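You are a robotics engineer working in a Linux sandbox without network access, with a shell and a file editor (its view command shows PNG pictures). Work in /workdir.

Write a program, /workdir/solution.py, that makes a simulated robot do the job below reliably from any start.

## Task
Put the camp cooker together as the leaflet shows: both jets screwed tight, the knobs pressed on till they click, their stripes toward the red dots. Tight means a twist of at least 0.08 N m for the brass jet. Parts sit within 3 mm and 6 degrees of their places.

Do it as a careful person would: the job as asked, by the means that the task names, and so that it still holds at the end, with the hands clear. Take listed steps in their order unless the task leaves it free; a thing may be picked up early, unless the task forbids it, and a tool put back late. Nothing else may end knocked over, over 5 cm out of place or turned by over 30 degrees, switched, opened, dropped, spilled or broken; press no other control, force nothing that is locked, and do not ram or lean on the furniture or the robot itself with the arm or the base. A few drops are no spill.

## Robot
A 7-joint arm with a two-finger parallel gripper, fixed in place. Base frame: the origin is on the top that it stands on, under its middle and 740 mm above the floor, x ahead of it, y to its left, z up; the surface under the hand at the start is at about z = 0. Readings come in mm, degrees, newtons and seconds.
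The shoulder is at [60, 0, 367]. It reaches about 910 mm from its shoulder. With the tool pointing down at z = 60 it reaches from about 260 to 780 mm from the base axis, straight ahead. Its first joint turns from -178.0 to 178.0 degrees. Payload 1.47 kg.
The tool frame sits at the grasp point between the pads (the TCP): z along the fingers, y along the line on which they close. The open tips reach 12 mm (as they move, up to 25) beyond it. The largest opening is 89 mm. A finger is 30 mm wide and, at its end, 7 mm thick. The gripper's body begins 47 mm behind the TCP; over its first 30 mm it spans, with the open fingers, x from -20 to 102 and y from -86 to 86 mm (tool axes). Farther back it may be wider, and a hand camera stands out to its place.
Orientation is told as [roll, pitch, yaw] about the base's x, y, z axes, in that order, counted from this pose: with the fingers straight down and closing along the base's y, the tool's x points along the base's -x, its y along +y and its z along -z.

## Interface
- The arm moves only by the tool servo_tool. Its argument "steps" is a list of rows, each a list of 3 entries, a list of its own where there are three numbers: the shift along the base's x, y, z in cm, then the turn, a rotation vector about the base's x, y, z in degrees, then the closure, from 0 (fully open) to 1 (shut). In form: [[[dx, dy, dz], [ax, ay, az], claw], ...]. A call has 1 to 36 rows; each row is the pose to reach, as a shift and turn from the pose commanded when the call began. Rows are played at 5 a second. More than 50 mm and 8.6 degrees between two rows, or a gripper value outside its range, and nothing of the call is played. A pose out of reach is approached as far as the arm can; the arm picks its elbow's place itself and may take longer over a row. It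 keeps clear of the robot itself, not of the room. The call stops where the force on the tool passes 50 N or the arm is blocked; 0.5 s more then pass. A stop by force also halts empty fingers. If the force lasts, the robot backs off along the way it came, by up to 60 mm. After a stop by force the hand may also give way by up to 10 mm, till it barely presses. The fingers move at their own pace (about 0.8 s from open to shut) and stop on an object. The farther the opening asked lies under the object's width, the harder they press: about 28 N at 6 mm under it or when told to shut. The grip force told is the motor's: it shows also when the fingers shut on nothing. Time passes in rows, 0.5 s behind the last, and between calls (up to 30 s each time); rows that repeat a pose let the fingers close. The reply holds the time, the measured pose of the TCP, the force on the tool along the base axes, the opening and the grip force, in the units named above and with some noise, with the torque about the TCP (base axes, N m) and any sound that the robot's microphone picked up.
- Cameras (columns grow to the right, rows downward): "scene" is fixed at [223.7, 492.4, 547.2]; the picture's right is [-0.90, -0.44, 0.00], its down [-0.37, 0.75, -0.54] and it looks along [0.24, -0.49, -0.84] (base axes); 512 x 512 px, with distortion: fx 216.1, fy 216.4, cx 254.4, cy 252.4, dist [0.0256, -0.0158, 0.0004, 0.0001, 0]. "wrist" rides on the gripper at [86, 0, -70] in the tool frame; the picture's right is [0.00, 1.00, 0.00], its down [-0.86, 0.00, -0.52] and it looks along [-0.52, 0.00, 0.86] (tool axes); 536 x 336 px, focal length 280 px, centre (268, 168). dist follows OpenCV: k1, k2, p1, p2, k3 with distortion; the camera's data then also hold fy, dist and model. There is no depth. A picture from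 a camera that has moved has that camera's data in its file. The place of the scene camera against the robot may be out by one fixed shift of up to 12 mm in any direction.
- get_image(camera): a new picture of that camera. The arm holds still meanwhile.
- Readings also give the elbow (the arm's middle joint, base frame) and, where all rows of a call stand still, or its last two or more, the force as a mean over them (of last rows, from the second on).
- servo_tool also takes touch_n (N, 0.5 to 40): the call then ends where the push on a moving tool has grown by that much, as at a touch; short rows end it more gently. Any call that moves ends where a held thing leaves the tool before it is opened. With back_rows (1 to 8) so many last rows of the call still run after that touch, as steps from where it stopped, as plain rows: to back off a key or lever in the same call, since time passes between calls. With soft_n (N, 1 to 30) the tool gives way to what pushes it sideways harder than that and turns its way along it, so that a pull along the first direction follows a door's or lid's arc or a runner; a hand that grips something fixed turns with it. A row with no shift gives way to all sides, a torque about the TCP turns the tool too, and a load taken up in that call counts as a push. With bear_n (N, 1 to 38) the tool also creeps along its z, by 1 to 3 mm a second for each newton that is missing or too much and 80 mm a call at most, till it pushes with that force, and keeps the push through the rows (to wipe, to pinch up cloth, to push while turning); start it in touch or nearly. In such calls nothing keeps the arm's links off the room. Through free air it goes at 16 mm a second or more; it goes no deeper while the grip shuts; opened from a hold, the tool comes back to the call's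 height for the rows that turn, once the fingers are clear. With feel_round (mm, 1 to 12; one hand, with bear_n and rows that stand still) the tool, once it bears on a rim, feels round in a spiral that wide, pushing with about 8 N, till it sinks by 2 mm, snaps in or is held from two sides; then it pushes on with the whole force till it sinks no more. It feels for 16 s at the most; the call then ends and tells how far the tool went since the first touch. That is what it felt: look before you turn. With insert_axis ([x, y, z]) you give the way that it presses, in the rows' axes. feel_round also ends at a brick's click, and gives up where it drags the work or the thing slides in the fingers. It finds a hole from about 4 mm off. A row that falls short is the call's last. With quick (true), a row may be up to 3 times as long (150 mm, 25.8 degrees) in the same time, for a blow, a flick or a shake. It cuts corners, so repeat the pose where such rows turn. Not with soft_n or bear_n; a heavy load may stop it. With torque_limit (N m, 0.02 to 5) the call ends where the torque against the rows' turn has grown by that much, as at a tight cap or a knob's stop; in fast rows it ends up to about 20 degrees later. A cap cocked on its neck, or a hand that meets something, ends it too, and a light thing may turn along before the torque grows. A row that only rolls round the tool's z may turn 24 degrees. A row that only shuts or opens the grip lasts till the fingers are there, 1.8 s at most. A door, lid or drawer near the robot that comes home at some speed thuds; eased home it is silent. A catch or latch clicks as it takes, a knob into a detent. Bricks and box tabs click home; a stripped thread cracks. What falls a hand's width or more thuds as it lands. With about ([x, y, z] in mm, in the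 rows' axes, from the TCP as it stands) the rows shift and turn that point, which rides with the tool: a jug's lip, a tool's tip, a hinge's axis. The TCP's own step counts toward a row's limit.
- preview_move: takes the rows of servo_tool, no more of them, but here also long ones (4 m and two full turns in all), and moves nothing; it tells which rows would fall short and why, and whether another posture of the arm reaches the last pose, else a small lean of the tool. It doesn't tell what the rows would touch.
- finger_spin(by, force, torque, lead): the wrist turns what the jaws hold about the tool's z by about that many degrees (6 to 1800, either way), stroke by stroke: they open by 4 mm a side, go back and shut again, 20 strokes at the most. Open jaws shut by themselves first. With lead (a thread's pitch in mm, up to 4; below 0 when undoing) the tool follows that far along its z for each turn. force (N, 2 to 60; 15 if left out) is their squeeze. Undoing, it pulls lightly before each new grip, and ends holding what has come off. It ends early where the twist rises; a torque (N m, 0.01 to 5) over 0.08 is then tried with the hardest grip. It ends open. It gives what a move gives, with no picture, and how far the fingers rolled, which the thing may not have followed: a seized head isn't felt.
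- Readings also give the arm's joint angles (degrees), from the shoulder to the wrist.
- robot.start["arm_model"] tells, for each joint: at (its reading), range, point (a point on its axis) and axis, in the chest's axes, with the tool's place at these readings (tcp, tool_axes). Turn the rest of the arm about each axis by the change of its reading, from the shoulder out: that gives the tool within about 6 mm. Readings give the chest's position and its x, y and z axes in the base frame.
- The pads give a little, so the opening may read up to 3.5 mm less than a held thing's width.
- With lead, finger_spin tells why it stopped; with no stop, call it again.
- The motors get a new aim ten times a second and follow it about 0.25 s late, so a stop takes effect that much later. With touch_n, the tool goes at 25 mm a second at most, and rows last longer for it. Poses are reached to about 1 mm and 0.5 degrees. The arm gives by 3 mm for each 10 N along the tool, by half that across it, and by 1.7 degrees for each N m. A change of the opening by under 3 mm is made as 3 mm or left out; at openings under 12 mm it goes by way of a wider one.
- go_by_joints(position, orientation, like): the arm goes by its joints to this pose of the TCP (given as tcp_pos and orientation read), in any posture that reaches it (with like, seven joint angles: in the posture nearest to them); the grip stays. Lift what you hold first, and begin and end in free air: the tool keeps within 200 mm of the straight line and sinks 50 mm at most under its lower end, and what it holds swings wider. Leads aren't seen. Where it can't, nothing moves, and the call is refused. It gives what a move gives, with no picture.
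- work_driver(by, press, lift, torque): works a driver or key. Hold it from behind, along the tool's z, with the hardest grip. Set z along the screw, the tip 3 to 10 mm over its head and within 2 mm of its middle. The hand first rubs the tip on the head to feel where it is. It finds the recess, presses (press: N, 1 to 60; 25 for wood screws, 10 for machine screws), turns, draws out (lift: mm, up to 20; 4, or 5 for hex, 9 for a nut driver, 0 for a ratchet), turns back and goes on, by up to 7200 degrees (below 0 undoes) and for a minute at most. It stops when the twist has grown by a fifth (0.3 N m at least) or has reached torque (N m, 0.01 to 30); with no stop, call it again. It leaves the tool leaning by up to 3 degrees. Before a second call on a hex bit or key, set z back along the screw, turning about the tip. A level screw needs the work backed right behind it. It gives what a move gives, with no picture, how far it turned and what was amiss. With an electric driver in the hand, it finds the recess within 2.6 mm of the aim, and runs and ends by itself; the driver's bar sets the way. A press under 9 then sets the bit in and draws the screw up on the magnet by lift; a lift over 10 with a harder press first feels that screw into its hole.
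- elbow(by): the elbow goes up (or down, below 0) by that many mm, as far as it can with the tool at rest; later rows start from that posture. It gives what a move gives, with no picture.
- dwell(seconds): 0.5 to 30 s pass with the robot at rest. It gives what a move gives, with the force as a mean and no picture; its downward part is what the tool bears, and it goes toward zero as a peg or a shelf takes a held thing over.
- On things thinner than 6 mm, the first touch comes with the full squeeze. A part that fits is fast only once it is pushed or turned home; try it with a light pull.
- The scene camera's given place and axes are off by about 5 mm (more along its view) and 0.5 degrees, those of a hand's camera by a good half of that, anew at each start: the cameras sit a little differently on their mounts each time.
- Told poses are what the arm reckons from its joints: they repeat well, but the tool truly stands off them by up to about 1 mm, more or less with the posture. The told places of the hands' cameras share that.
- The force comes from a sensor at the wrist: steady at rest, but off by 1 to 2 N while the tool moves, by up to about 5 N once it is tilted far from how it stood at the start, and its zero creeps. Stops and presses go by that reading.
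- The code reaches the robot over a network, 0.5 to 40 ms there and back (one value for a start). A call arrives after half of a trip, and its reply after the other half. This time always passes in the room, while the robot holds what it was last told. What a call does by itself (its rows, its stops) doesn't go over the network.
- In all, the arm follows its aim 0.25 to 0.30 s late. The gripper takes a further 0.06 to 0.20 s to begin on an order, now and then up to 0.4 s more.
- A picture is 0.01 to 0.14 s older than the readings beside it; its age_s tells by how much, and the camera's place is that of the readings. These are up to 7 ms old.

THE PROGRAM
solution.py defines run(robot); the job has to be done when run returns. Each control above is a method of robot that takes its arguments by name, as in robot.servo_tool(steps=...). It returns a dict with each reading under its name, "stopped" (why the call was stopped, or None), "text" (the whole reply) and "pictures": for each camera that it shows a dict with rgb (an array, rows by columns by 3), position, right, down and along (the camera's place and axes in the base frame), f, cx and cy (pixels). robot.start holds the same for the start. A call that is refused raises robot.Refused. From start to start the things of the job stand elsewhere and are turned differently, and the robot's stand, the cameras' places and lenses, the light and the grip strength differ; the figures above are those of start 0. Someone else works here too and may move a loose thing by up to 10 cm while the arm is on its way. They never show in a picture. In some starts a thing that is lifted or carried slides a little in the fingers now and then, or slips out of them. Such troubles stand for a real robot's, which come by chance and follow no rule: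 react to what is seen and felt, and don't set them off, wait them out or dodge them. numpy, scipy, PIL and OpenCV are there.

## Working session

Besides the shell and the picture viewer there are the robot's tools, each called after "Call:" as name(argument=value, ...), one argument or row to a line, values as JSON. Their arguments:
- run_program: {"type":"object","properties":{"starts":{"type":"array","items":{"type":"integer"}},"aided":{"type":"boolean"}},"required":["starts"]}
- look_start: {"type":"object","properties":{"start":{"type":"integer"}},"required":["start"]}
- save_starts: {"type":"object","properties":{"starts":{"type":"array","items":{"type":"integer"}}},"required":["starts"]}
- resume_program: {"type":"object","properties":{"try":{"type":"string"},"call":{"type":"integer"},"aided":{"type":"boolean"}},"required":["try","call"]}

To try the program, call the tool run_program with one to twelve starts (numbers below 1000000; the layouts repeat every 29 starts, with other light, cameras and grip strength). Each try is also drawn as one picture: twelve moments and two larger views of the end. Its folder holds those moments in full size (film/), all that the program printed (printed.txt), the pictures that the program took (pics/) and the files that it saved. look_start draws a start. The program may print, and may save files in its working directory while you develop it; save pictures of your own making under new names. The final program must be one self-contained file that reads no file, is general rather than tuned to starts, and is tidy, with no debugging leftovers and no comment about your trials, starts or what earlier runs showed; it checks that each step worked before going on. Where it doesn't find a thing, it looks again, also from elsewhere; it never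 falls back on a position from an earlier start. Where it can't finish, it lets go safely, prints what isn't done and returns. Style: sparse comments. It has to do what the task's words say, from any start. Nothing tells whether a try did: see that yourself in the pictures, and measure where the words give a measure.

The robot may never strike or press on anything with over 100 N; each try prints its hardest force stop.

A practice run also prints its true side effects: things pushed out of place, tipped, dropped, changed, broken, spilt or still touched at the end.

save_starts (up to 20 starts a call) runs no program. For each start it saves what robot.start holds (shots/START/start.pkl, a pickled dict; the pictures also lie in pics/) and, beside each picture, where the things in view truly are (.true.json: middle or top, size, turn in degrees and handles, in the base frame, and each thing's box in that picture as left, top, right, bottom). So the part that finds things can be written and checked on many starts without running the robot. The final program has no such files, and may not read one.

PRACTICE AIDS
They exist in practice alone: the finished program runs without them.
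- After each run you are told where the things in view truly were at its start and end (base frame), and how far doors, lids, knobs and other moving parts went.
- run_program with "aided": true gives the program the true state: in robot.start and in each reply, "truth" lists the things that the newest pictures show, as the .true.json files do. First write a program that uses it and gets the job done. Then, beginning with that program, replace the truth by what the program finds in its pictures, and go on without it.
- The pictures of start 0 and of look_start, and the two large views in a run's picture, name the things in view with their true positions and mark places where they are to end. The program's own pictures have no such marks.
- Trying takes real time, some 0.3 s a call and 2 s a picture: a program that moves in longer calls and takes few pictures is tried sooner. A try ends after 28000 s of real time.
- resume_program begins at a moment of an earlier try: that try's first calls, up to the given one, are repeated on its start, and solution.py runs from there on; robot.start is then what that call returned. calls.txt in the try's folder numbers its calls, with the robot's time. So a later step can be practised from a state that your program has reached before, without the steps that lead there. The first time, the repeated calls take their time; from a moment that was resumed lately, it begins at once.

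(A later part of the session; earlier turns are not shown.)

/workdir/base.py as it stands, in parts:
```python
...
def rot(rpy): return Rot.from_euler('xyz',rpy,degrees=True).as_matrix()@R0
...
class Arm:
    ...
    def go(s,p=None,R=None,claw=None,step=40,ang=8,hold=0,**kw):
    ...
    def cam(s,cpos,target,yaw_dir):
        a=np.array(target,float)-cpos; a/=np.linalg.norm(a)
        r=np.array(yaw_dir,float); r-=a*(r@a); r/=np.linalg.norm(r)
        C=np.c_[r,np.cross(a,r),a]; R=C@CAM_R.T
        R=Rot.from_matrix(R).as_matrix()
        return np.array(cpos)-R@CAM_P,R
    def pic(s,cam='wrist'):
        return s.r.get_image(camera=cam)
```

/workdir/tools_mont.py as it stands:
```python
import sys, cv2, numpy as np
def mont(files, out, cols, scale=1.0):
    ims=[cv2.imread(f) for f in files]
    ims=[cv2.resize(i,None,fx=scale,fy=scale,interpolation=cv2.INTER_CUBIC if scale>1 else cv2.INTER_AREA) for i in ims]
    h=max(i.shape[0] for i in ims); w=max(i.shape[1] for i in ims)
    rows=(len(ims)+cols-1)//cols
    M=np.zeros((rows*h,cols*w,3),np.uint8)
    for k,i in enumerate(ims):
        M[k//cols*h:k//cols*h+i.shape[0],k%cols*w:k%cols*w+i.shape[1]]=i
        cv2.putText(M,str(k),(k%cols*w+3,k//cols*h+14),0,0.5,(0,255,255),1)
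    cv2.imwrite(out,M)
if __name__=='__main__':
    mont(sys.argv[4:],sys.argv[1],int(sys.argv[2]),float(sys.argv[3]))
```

View /workdir/v/a.png

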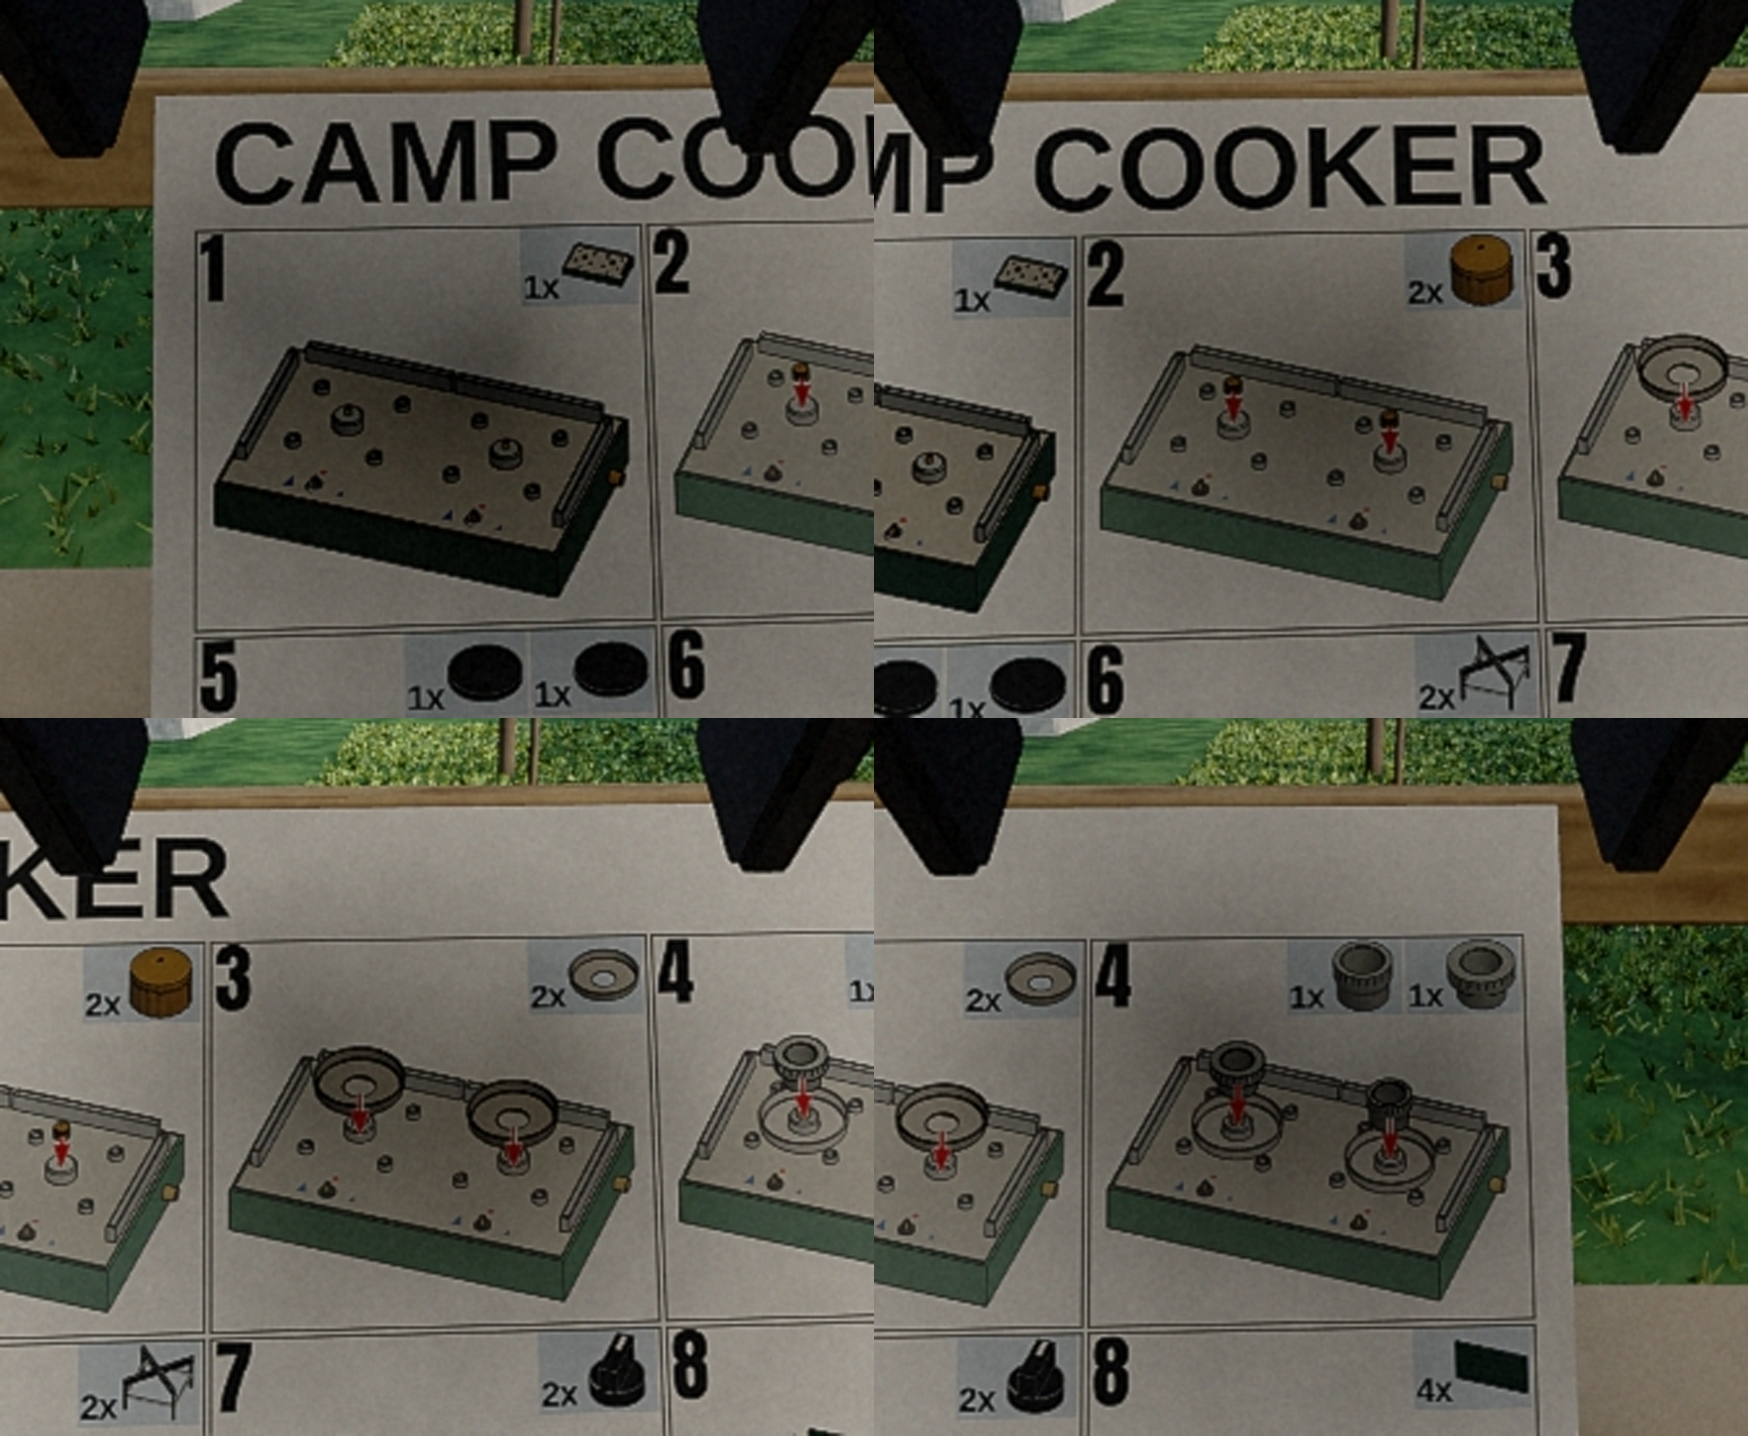

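View /workdir/v/c.png

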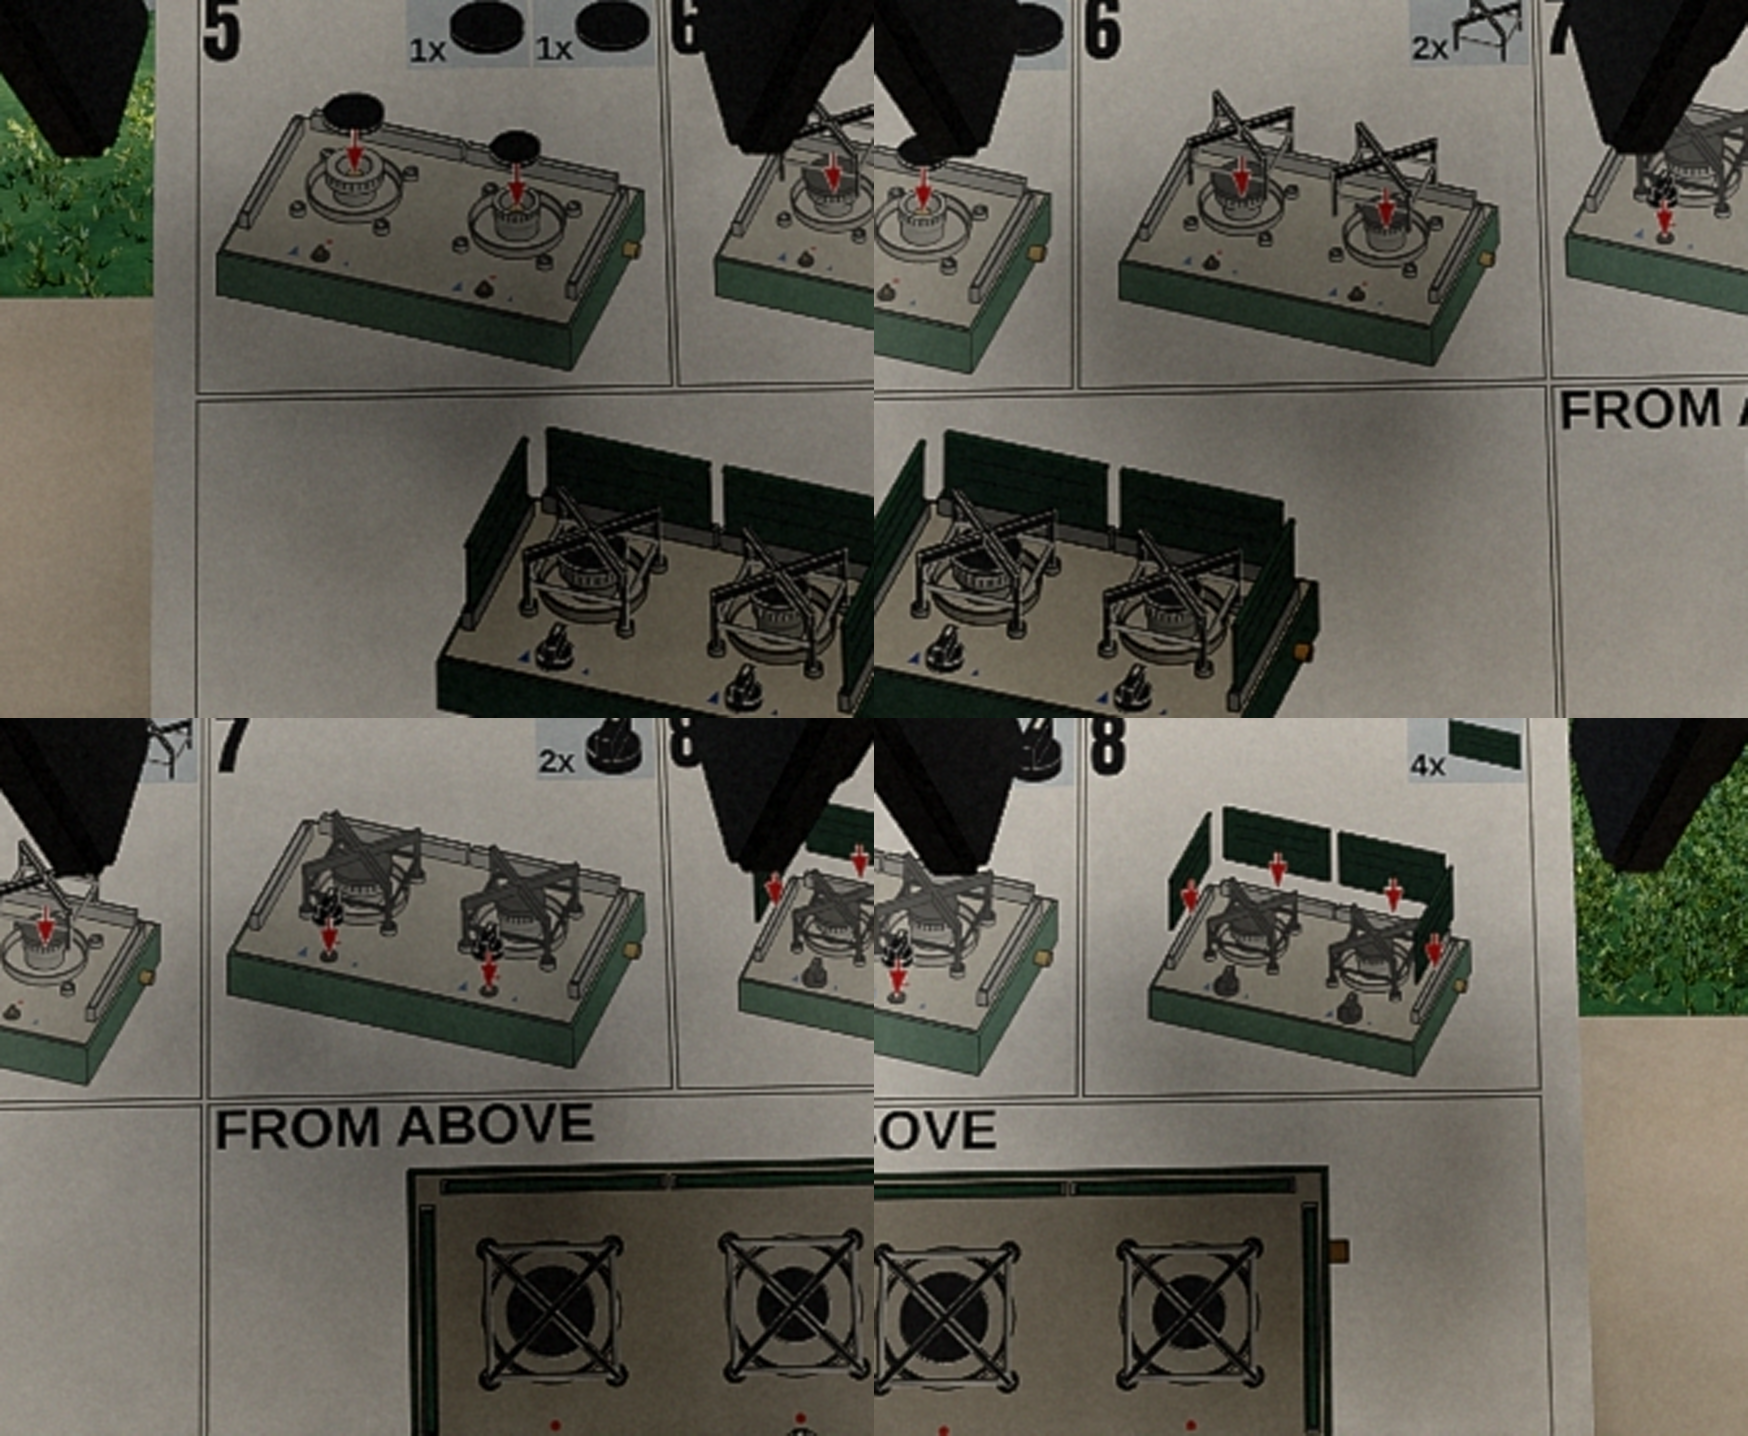

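```bash
cd /workdir; cat > exp1.py <<'E'
def run(robot):
    A=Arm(robot)
    A.go([380,0,330])
    c=np.array([351,59,0.]); a=np.radians(-107); ex=np.array([np.cos(a),np.sin(a),0]); ey=np.array([-np.sin(a),np.cos(a),0]); ez=np.array([0,0,1.])
    def view(t,d,el=90,az=None,r=-ex):
        r=np.array(r,float); fw=np.cross(r,ez)
        e=np.radians(el)
        p,R=A.cam(t+d*(np.sin(e)*ez-np.cos(e)*fw),t,r)
        o=A.go(p,R,hold=2); print(np.round(p),o['tcp_pos'],o['stopped'],o['joint angles']); A.pic()
    view(c+60*ez,330,80)
    for u in (-90,80):
        view(c+ex*u+ey*45+60*ez,165,80)
        view(c+ex*u-ey*50+60*ez,165,80)
    view(c-ex*90-ey*65+60*ez,150,50)
    view(c-ex*90+ey*0+60*ez,165,45)
    A.go(A.p+[0,0,100])
    Y=[0,1,0]
    for t in ([247,-222,17],[311,-296,7],[254,-380,8],[315,-477,17],[435,-272,7],[540,-293,13],[450,-444,31]):
        t=np.array(t,float)
        d=200 if t[2]>30 else 160
        view(t,d,88,r=Y)
        view(t,d+15,40,r=Y)
        A.go(A.p+[0,0,60])
    A.go([380,0,300],rot([0,0,0]))
    t=np.array([307,363,50.])
    view(t,250,88,r=Y); view(t,250,50,r=Y)
    view(t,250,50,r=[-1,0,0])
E
cat base.py exp1.py > solution.py
```

```text
(no output)
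```

Call:
run_program(
  starts=[1],
  aided=true,
)

```text
start 1: the program ran to its end; ended at 54 s after 58 calls; force stops 0; side effects: none; picture: runs/004_start1/film.png
truly, at the start (base frame, mm): cooker case middle [351.0, 59.0, 39.0], turned -107.0 degrees; drip dish middle [312.0, 544.0, 7.0], turned 102.0 degrees; large burner ring middle [315.0, -477.0, 17.0], turned -54.0 degrees; large burner cap middle [165.0, -400.0, 8.0], turned -10.0 degrees; pan support middle [62.0, 320.0, 31.0], turned -16.0 degrees; drip dish middle [435.0, -272.0, 7.0], turned -112.0 degrees; small burner ring middle [247.0, -222.0, 17.0], turned 168.0 degrees; small burner cap middle [254.0, -380.0, 8.0], turned 148.0 degrees; pan support middle [450.0, -444.0, 31.0], turned 154.0 degrees; wind shield middle [244.0, 368.0, 49.0], turned -94.0 degrees; wind shield middle [286.0, 365.0, 49.0], turned -94.0 degrees; wind shield middle [328.0, 362.0, 49.0], turned -94.0 degrees; wind shield middle [370.0, 359.0, 49.0], turned -94.0 degrees; gas knob middle [23.0, -282.0, 13.0], turned -66.0 degrees; gas knob middle [540.0, -293.0, 13.0], turned 34.0 degrees; cooker leaflet middle [641.0, 11.0, 133.0], turned -89.0 degrees
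truly, at the end (base frame, mm): cooker case middle [351.0, 59.0, 39.0], turned -107.0 degrees; drip dish middle [312.0, 544.0, 7.0], turned 102.0 degrees; large burner ring middle [315.0, -477.0, 17.0], turned -54.0 degrees; large burner cap middle [165.0, -400.0, 8.0], turned -10.0 degrees; pan support middle [62.0, 320.0, 31.0], turned -16.0 degrees; drip dish middle [435.0, -272.0, 7.0], turned -112.0 degrees; small burner cap middle [254.0, -380.0, 8.0], turned 148.0 degrees; pan support middle [450.0, -444.0, 31.0], turned 154.0 degrees; wind shield middle [244.0, 368.0, 49.0], turned -94.0 degrees; wind shield middle [286.0, 365.0, 49.0], turned -94.0 degrees; wind shield middle [328.0, 362.0, 49.0], turned -94.0 degrees; wind shield middle [370.0, 359.0, 49.0], turned -94.0 degrees; gas knob middle [23.0, -282.0, 13.0], turned -66.0 degrees; gas knob middle [540.0, -293.0, 13.0], turned 34.0 degrees; shield rack middle [306.0, 364.0, 13.0], turned -94.0 degrees; cooker leaflet middle [641.0, 11.0, 133.0], turned -89.0 degrees
[349.  60. 289.] [349.9, 59.3, 289.5] None [75.9, -36.0, -62.6, 136.7, -18.0, 80.5, -133.5]
[446. 124. 126.] [444.8, 124.5, 125.8] None [135.4, -39.4, -120.3, 124.0, -26.9, 57.3, -129.6]
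[355. 152. 126.] [354.9, 151.9, 126.0] None [127.0, -30.4, -109.7, 142.1, -22.4, 47.6, -125.9]
[396. -38. 126.] [395.9, -38.5, 126.4] None [106.2, -30.1, -115.3, 135.9, -28.4, 56.6, -149.0]
[305. -11. 126.] [305.2, -11.0, 126.1] None [78.9, -19.8, -89.4, 155.6, -21.8, 48.5, -151.9]
[315. 164. 119.] [313.9, 164.7, 119.0] None [74.2, -5.0, -45.3, 165.3, -39.3, 15.2, -96.4]
[362. 150. 129.] [362.1, 150.1, 129.7] None [70.2, -2.0, -46.1, 160.7, -45.4, 14.7, -95.5]
[ 282. -222.   74.] [282.3, -222.1, 73.3] None [83.9, -41.8, -120.8, 135.3, -57.4, 68.2, -171.4]
[ 217. -222.   91.] [241.0, -222.0, 84.9] None [28.1, -63.3, -100.1, 158.7, -89.4, 59.6, -175.3]
[ 346. -296.   64.] [346.2, -295.8, 63.2] None [85.3, -65.7, -113.9, 112.8, -69.9, 88.8, -172.4]
[ 281. -296.   81.] [308.2, -296.0, 73.6] None [47.8, -79.3, -100.7, 137.6, -90.6, 76.5, -175.4]
[ 289. -380.   65.] [304.8, -310.8, 92.0] None [48.4, -90.1, -93.7, 134.7, -93.0, 92.4, -175.2]
[ 224. -380.   82.] [303.6, -311.4, 91.4] None [48.6, -84.9, -95.4, 134.8, -90.6, 87.6, -175.2]
[ 350. -477.   74.] [304.8, -319.3, 147.1] None [49.8, -88.1, -85.2, 132.3, -85.6, 98.4, -175.1]
[ 285. -477.   91.] [303.6, -322.5, 145.2] None [50.6, -100.4, -81.4, 132.3, -92.2, 109.0, -175.2]
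[ 470. -272.   64.] [469.9, -271.8, 63.8] None [102.9, -91.9, -95.7, 87.3, -85.8, 112.9, -168.6]
[ 405. -272.   81.] [405.4, -271.7, 81.0] None [48.9, -93.9, -102.1, 137.9, -104.3, 66.0, -171.5]
[ 575. -293.   70.] [551.1, -290.4, 79.6] None [114.1, -92.8, -91.1, 70.2, -90.4, 110.2, -175.6]
[ 510. -293.   87.] [509.8, -292.4, 87.2] None [70.3, -94.9, -98.0, 119.2, -101.8, 66.9, -168.7]
[ 484. -444.  128.] [501.1, -343.7, 141.3] None [80.9, -88.8, -88.4, 103.5, -89.0, 88.3, -175.4]
[ 389. -444.  131.] [498.3, -345.6, 141.3] None [80.4, -88.1, -89.0, 103.7, -88.4, 87.6, -175.1]
[339. 363. 197.] [339.8, 363.2, 196.1] None [160.7, -71.3, -95.4, 106.0, -44.2, 84.2, -100.1]
[242. 363. 186.] [241.8, 364.1, 186.1] None [158.9, -50.6, -87.4, 138.5, -69.0, 66.2, -64.9]
[307. 298. 186.] [306.9, 298.0, 186.0] None [134.1, -71.2, -83.9, 144.4, -75.5, 69.4, -171.8]
```

```bash
cd /workdir; P=runs/004_start1/pics; ls $P/*wrist.png | tr '\n' ' '; python3 tools_mont.py v/a.png 1 3 $(ls $P/*wrist.png | sed -n 2p); python3 tools_mont.py v/b.png 2 1.8 $(ls $P/*wrist.png | sed -n 3,8p);
```

```text
runs/004_start1/pics/000_wrist.png runs/004_start1/pics/003_wrist.png runs/004_start1/pics/006_wrist.png runs/004_start1/pics/008_wrist.png runs/004_start1/pics/010_wrist.png runs/004_start1/pics/013_wrist.png runs/004_start1/pics/015_wrist.png runs/004_start1/pics/017_wrist.png runs/004_start1/pics/021_wrist.png runs/004_start1/pics/023_wrist.png runs/004_start1/pics/026_wrist.png runs/004_start1/pics/029_wrist.png runs/004_start1/pics/032_wrist.png runs/004_start1/pics/034_wrist.png runs/004_start1/pics/037_wrist.png runs/004_start1/pics/039_wrist.png runs/004_start1/pics/043_wrist.png runs/004_start1/pics/045_wrist.png runs/004_start1/pics/049_wrist.png runs/004_start1/pics/051_wrist.png runs/004_start1/pics/055_wrist.png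 runs/004_start1/pics/057_wrist.png runs/004_start1/pics/062_wrist.png runs/004_start1/pics/065_wrist.png runs/004_start1/pics/067_wrist.png 
```

View /workdir/v/a.png

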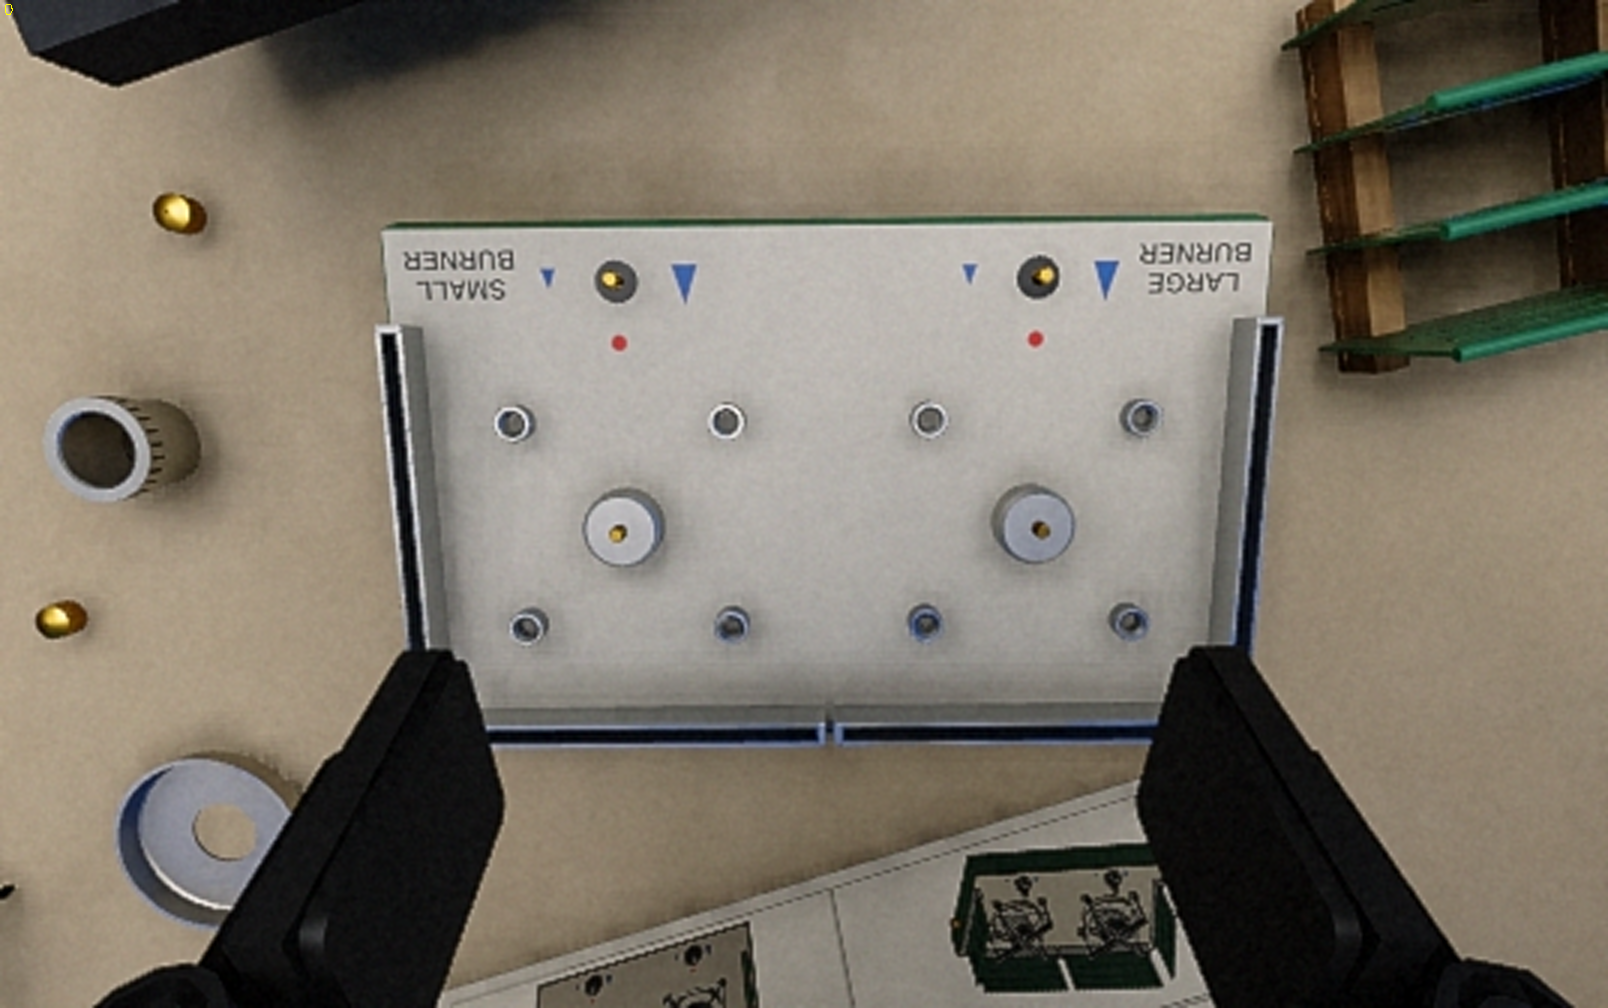

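View /workdir/v/b.png

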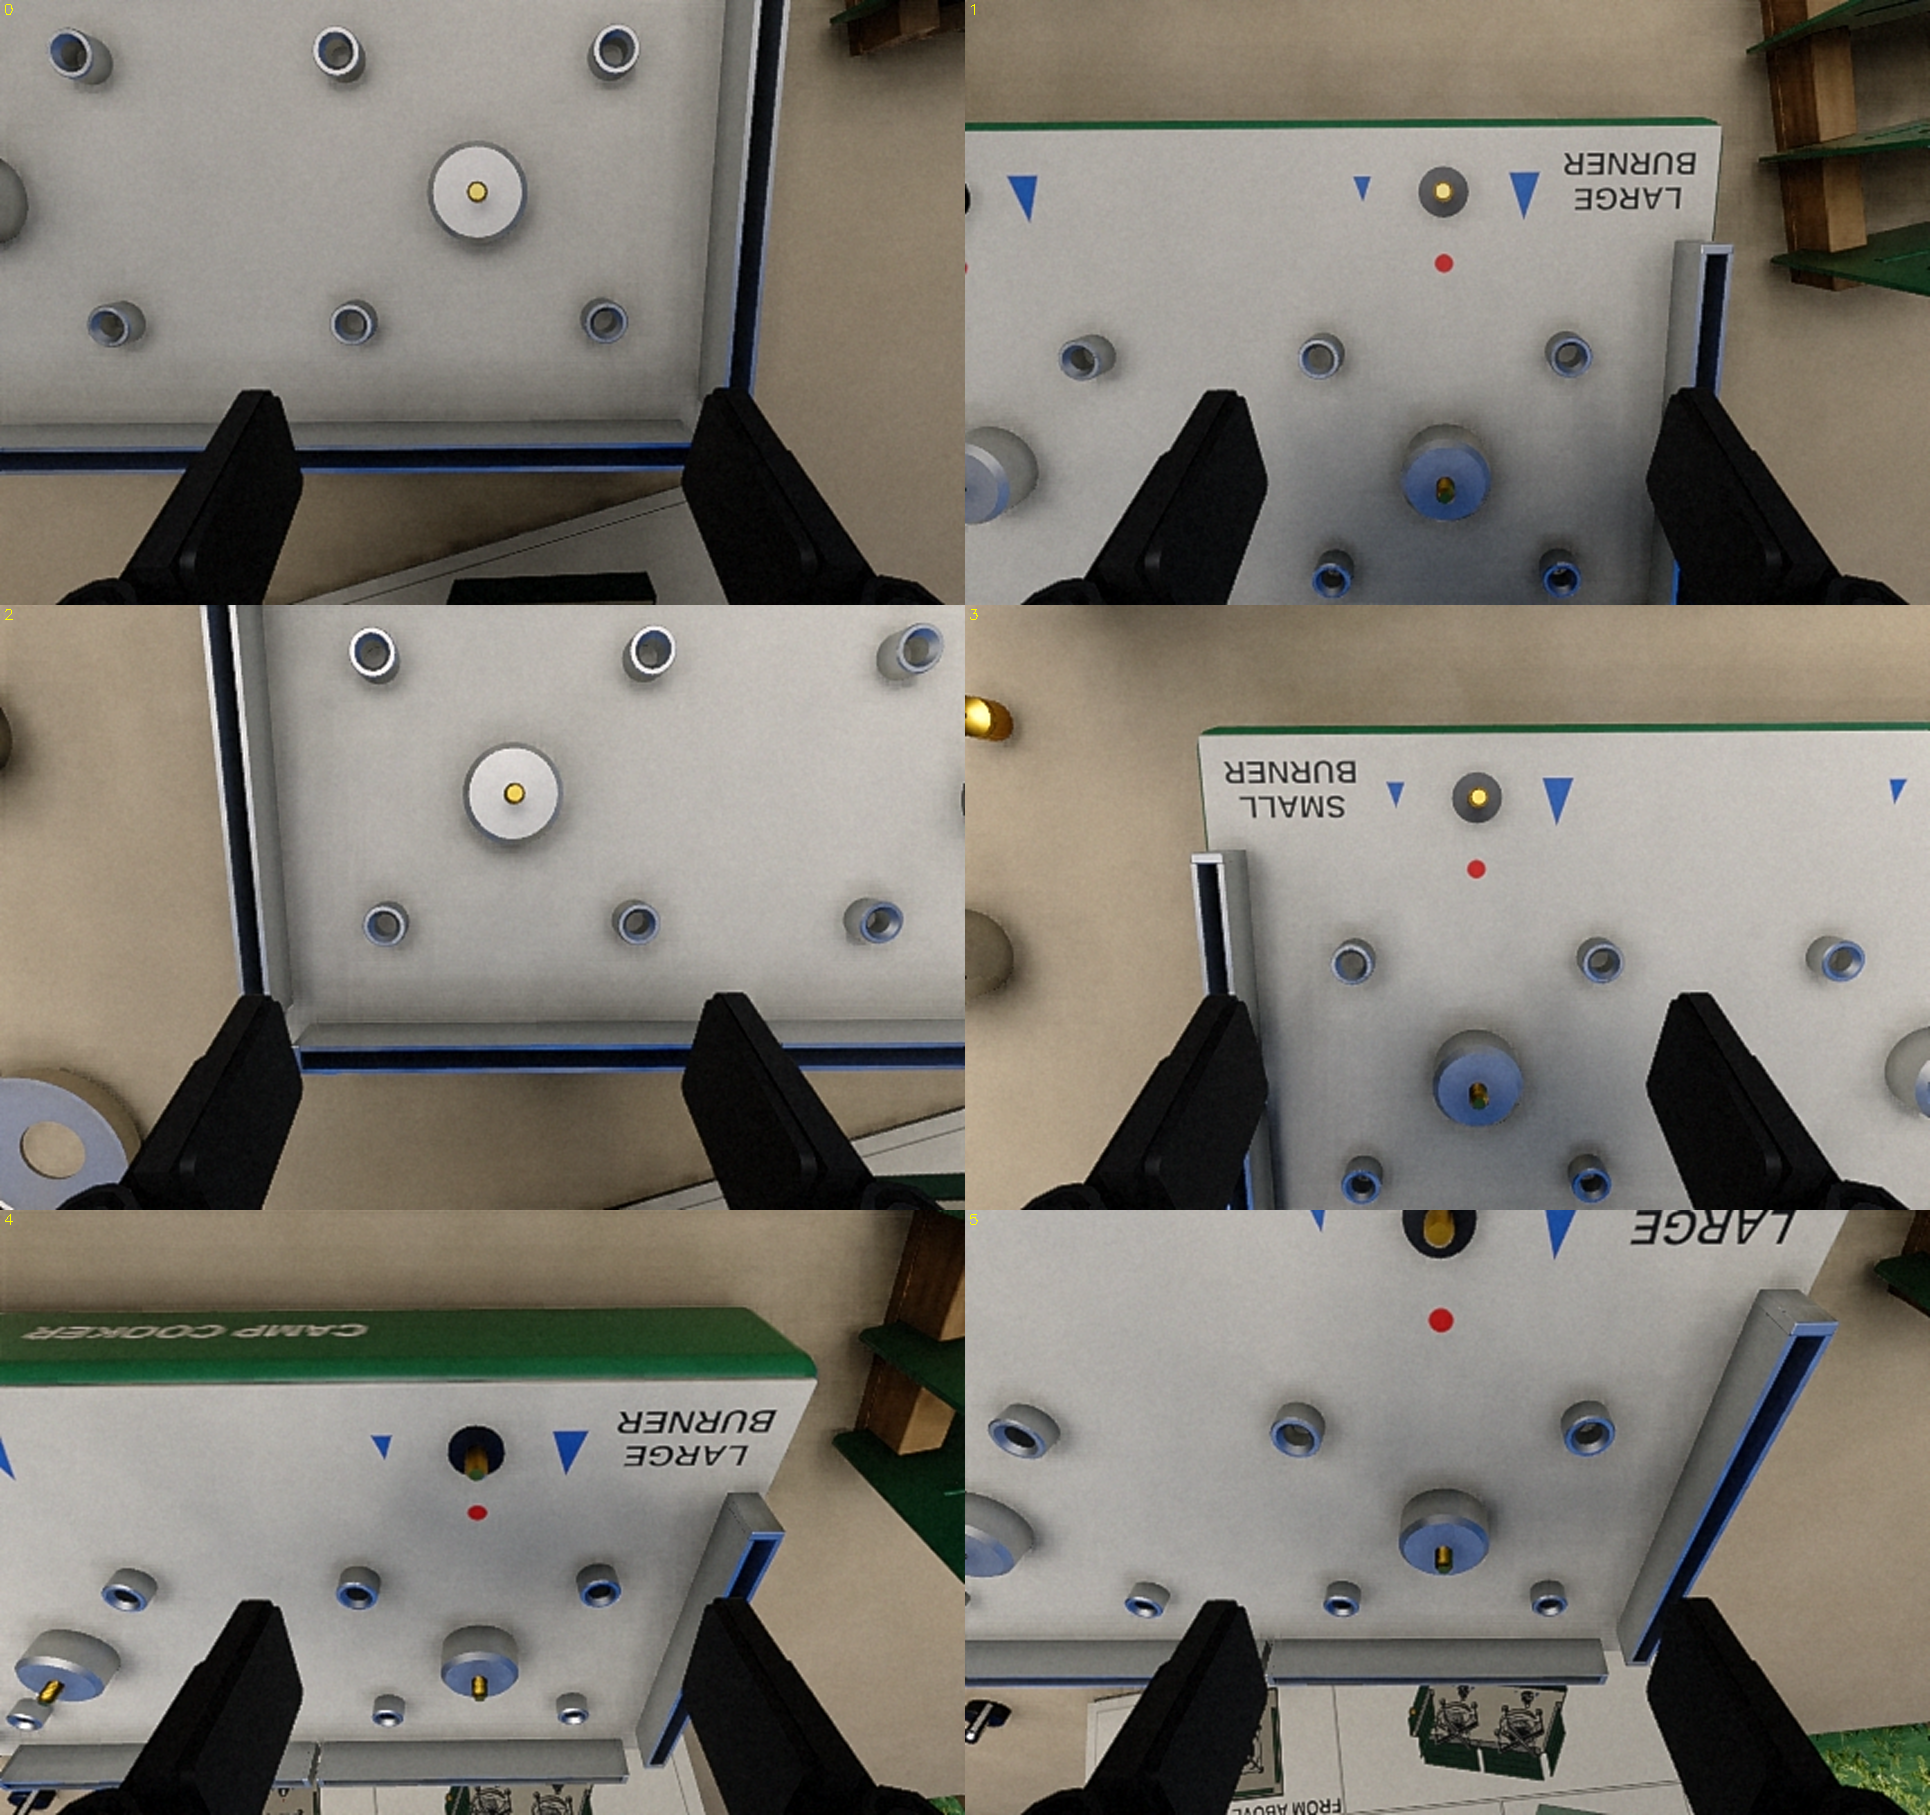

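```bash
cd /workdir; P=runs/004_start1/pics; python3 tools_mont.py v/a.png 2 1.6 $P/{021,023,026,029,043,045}_wrist.png; python3 tools_mont.py v/b.png 2 1.6 $P/{049,051,055,062,065,067}_wrist.png;
```

```text
(no output)
```

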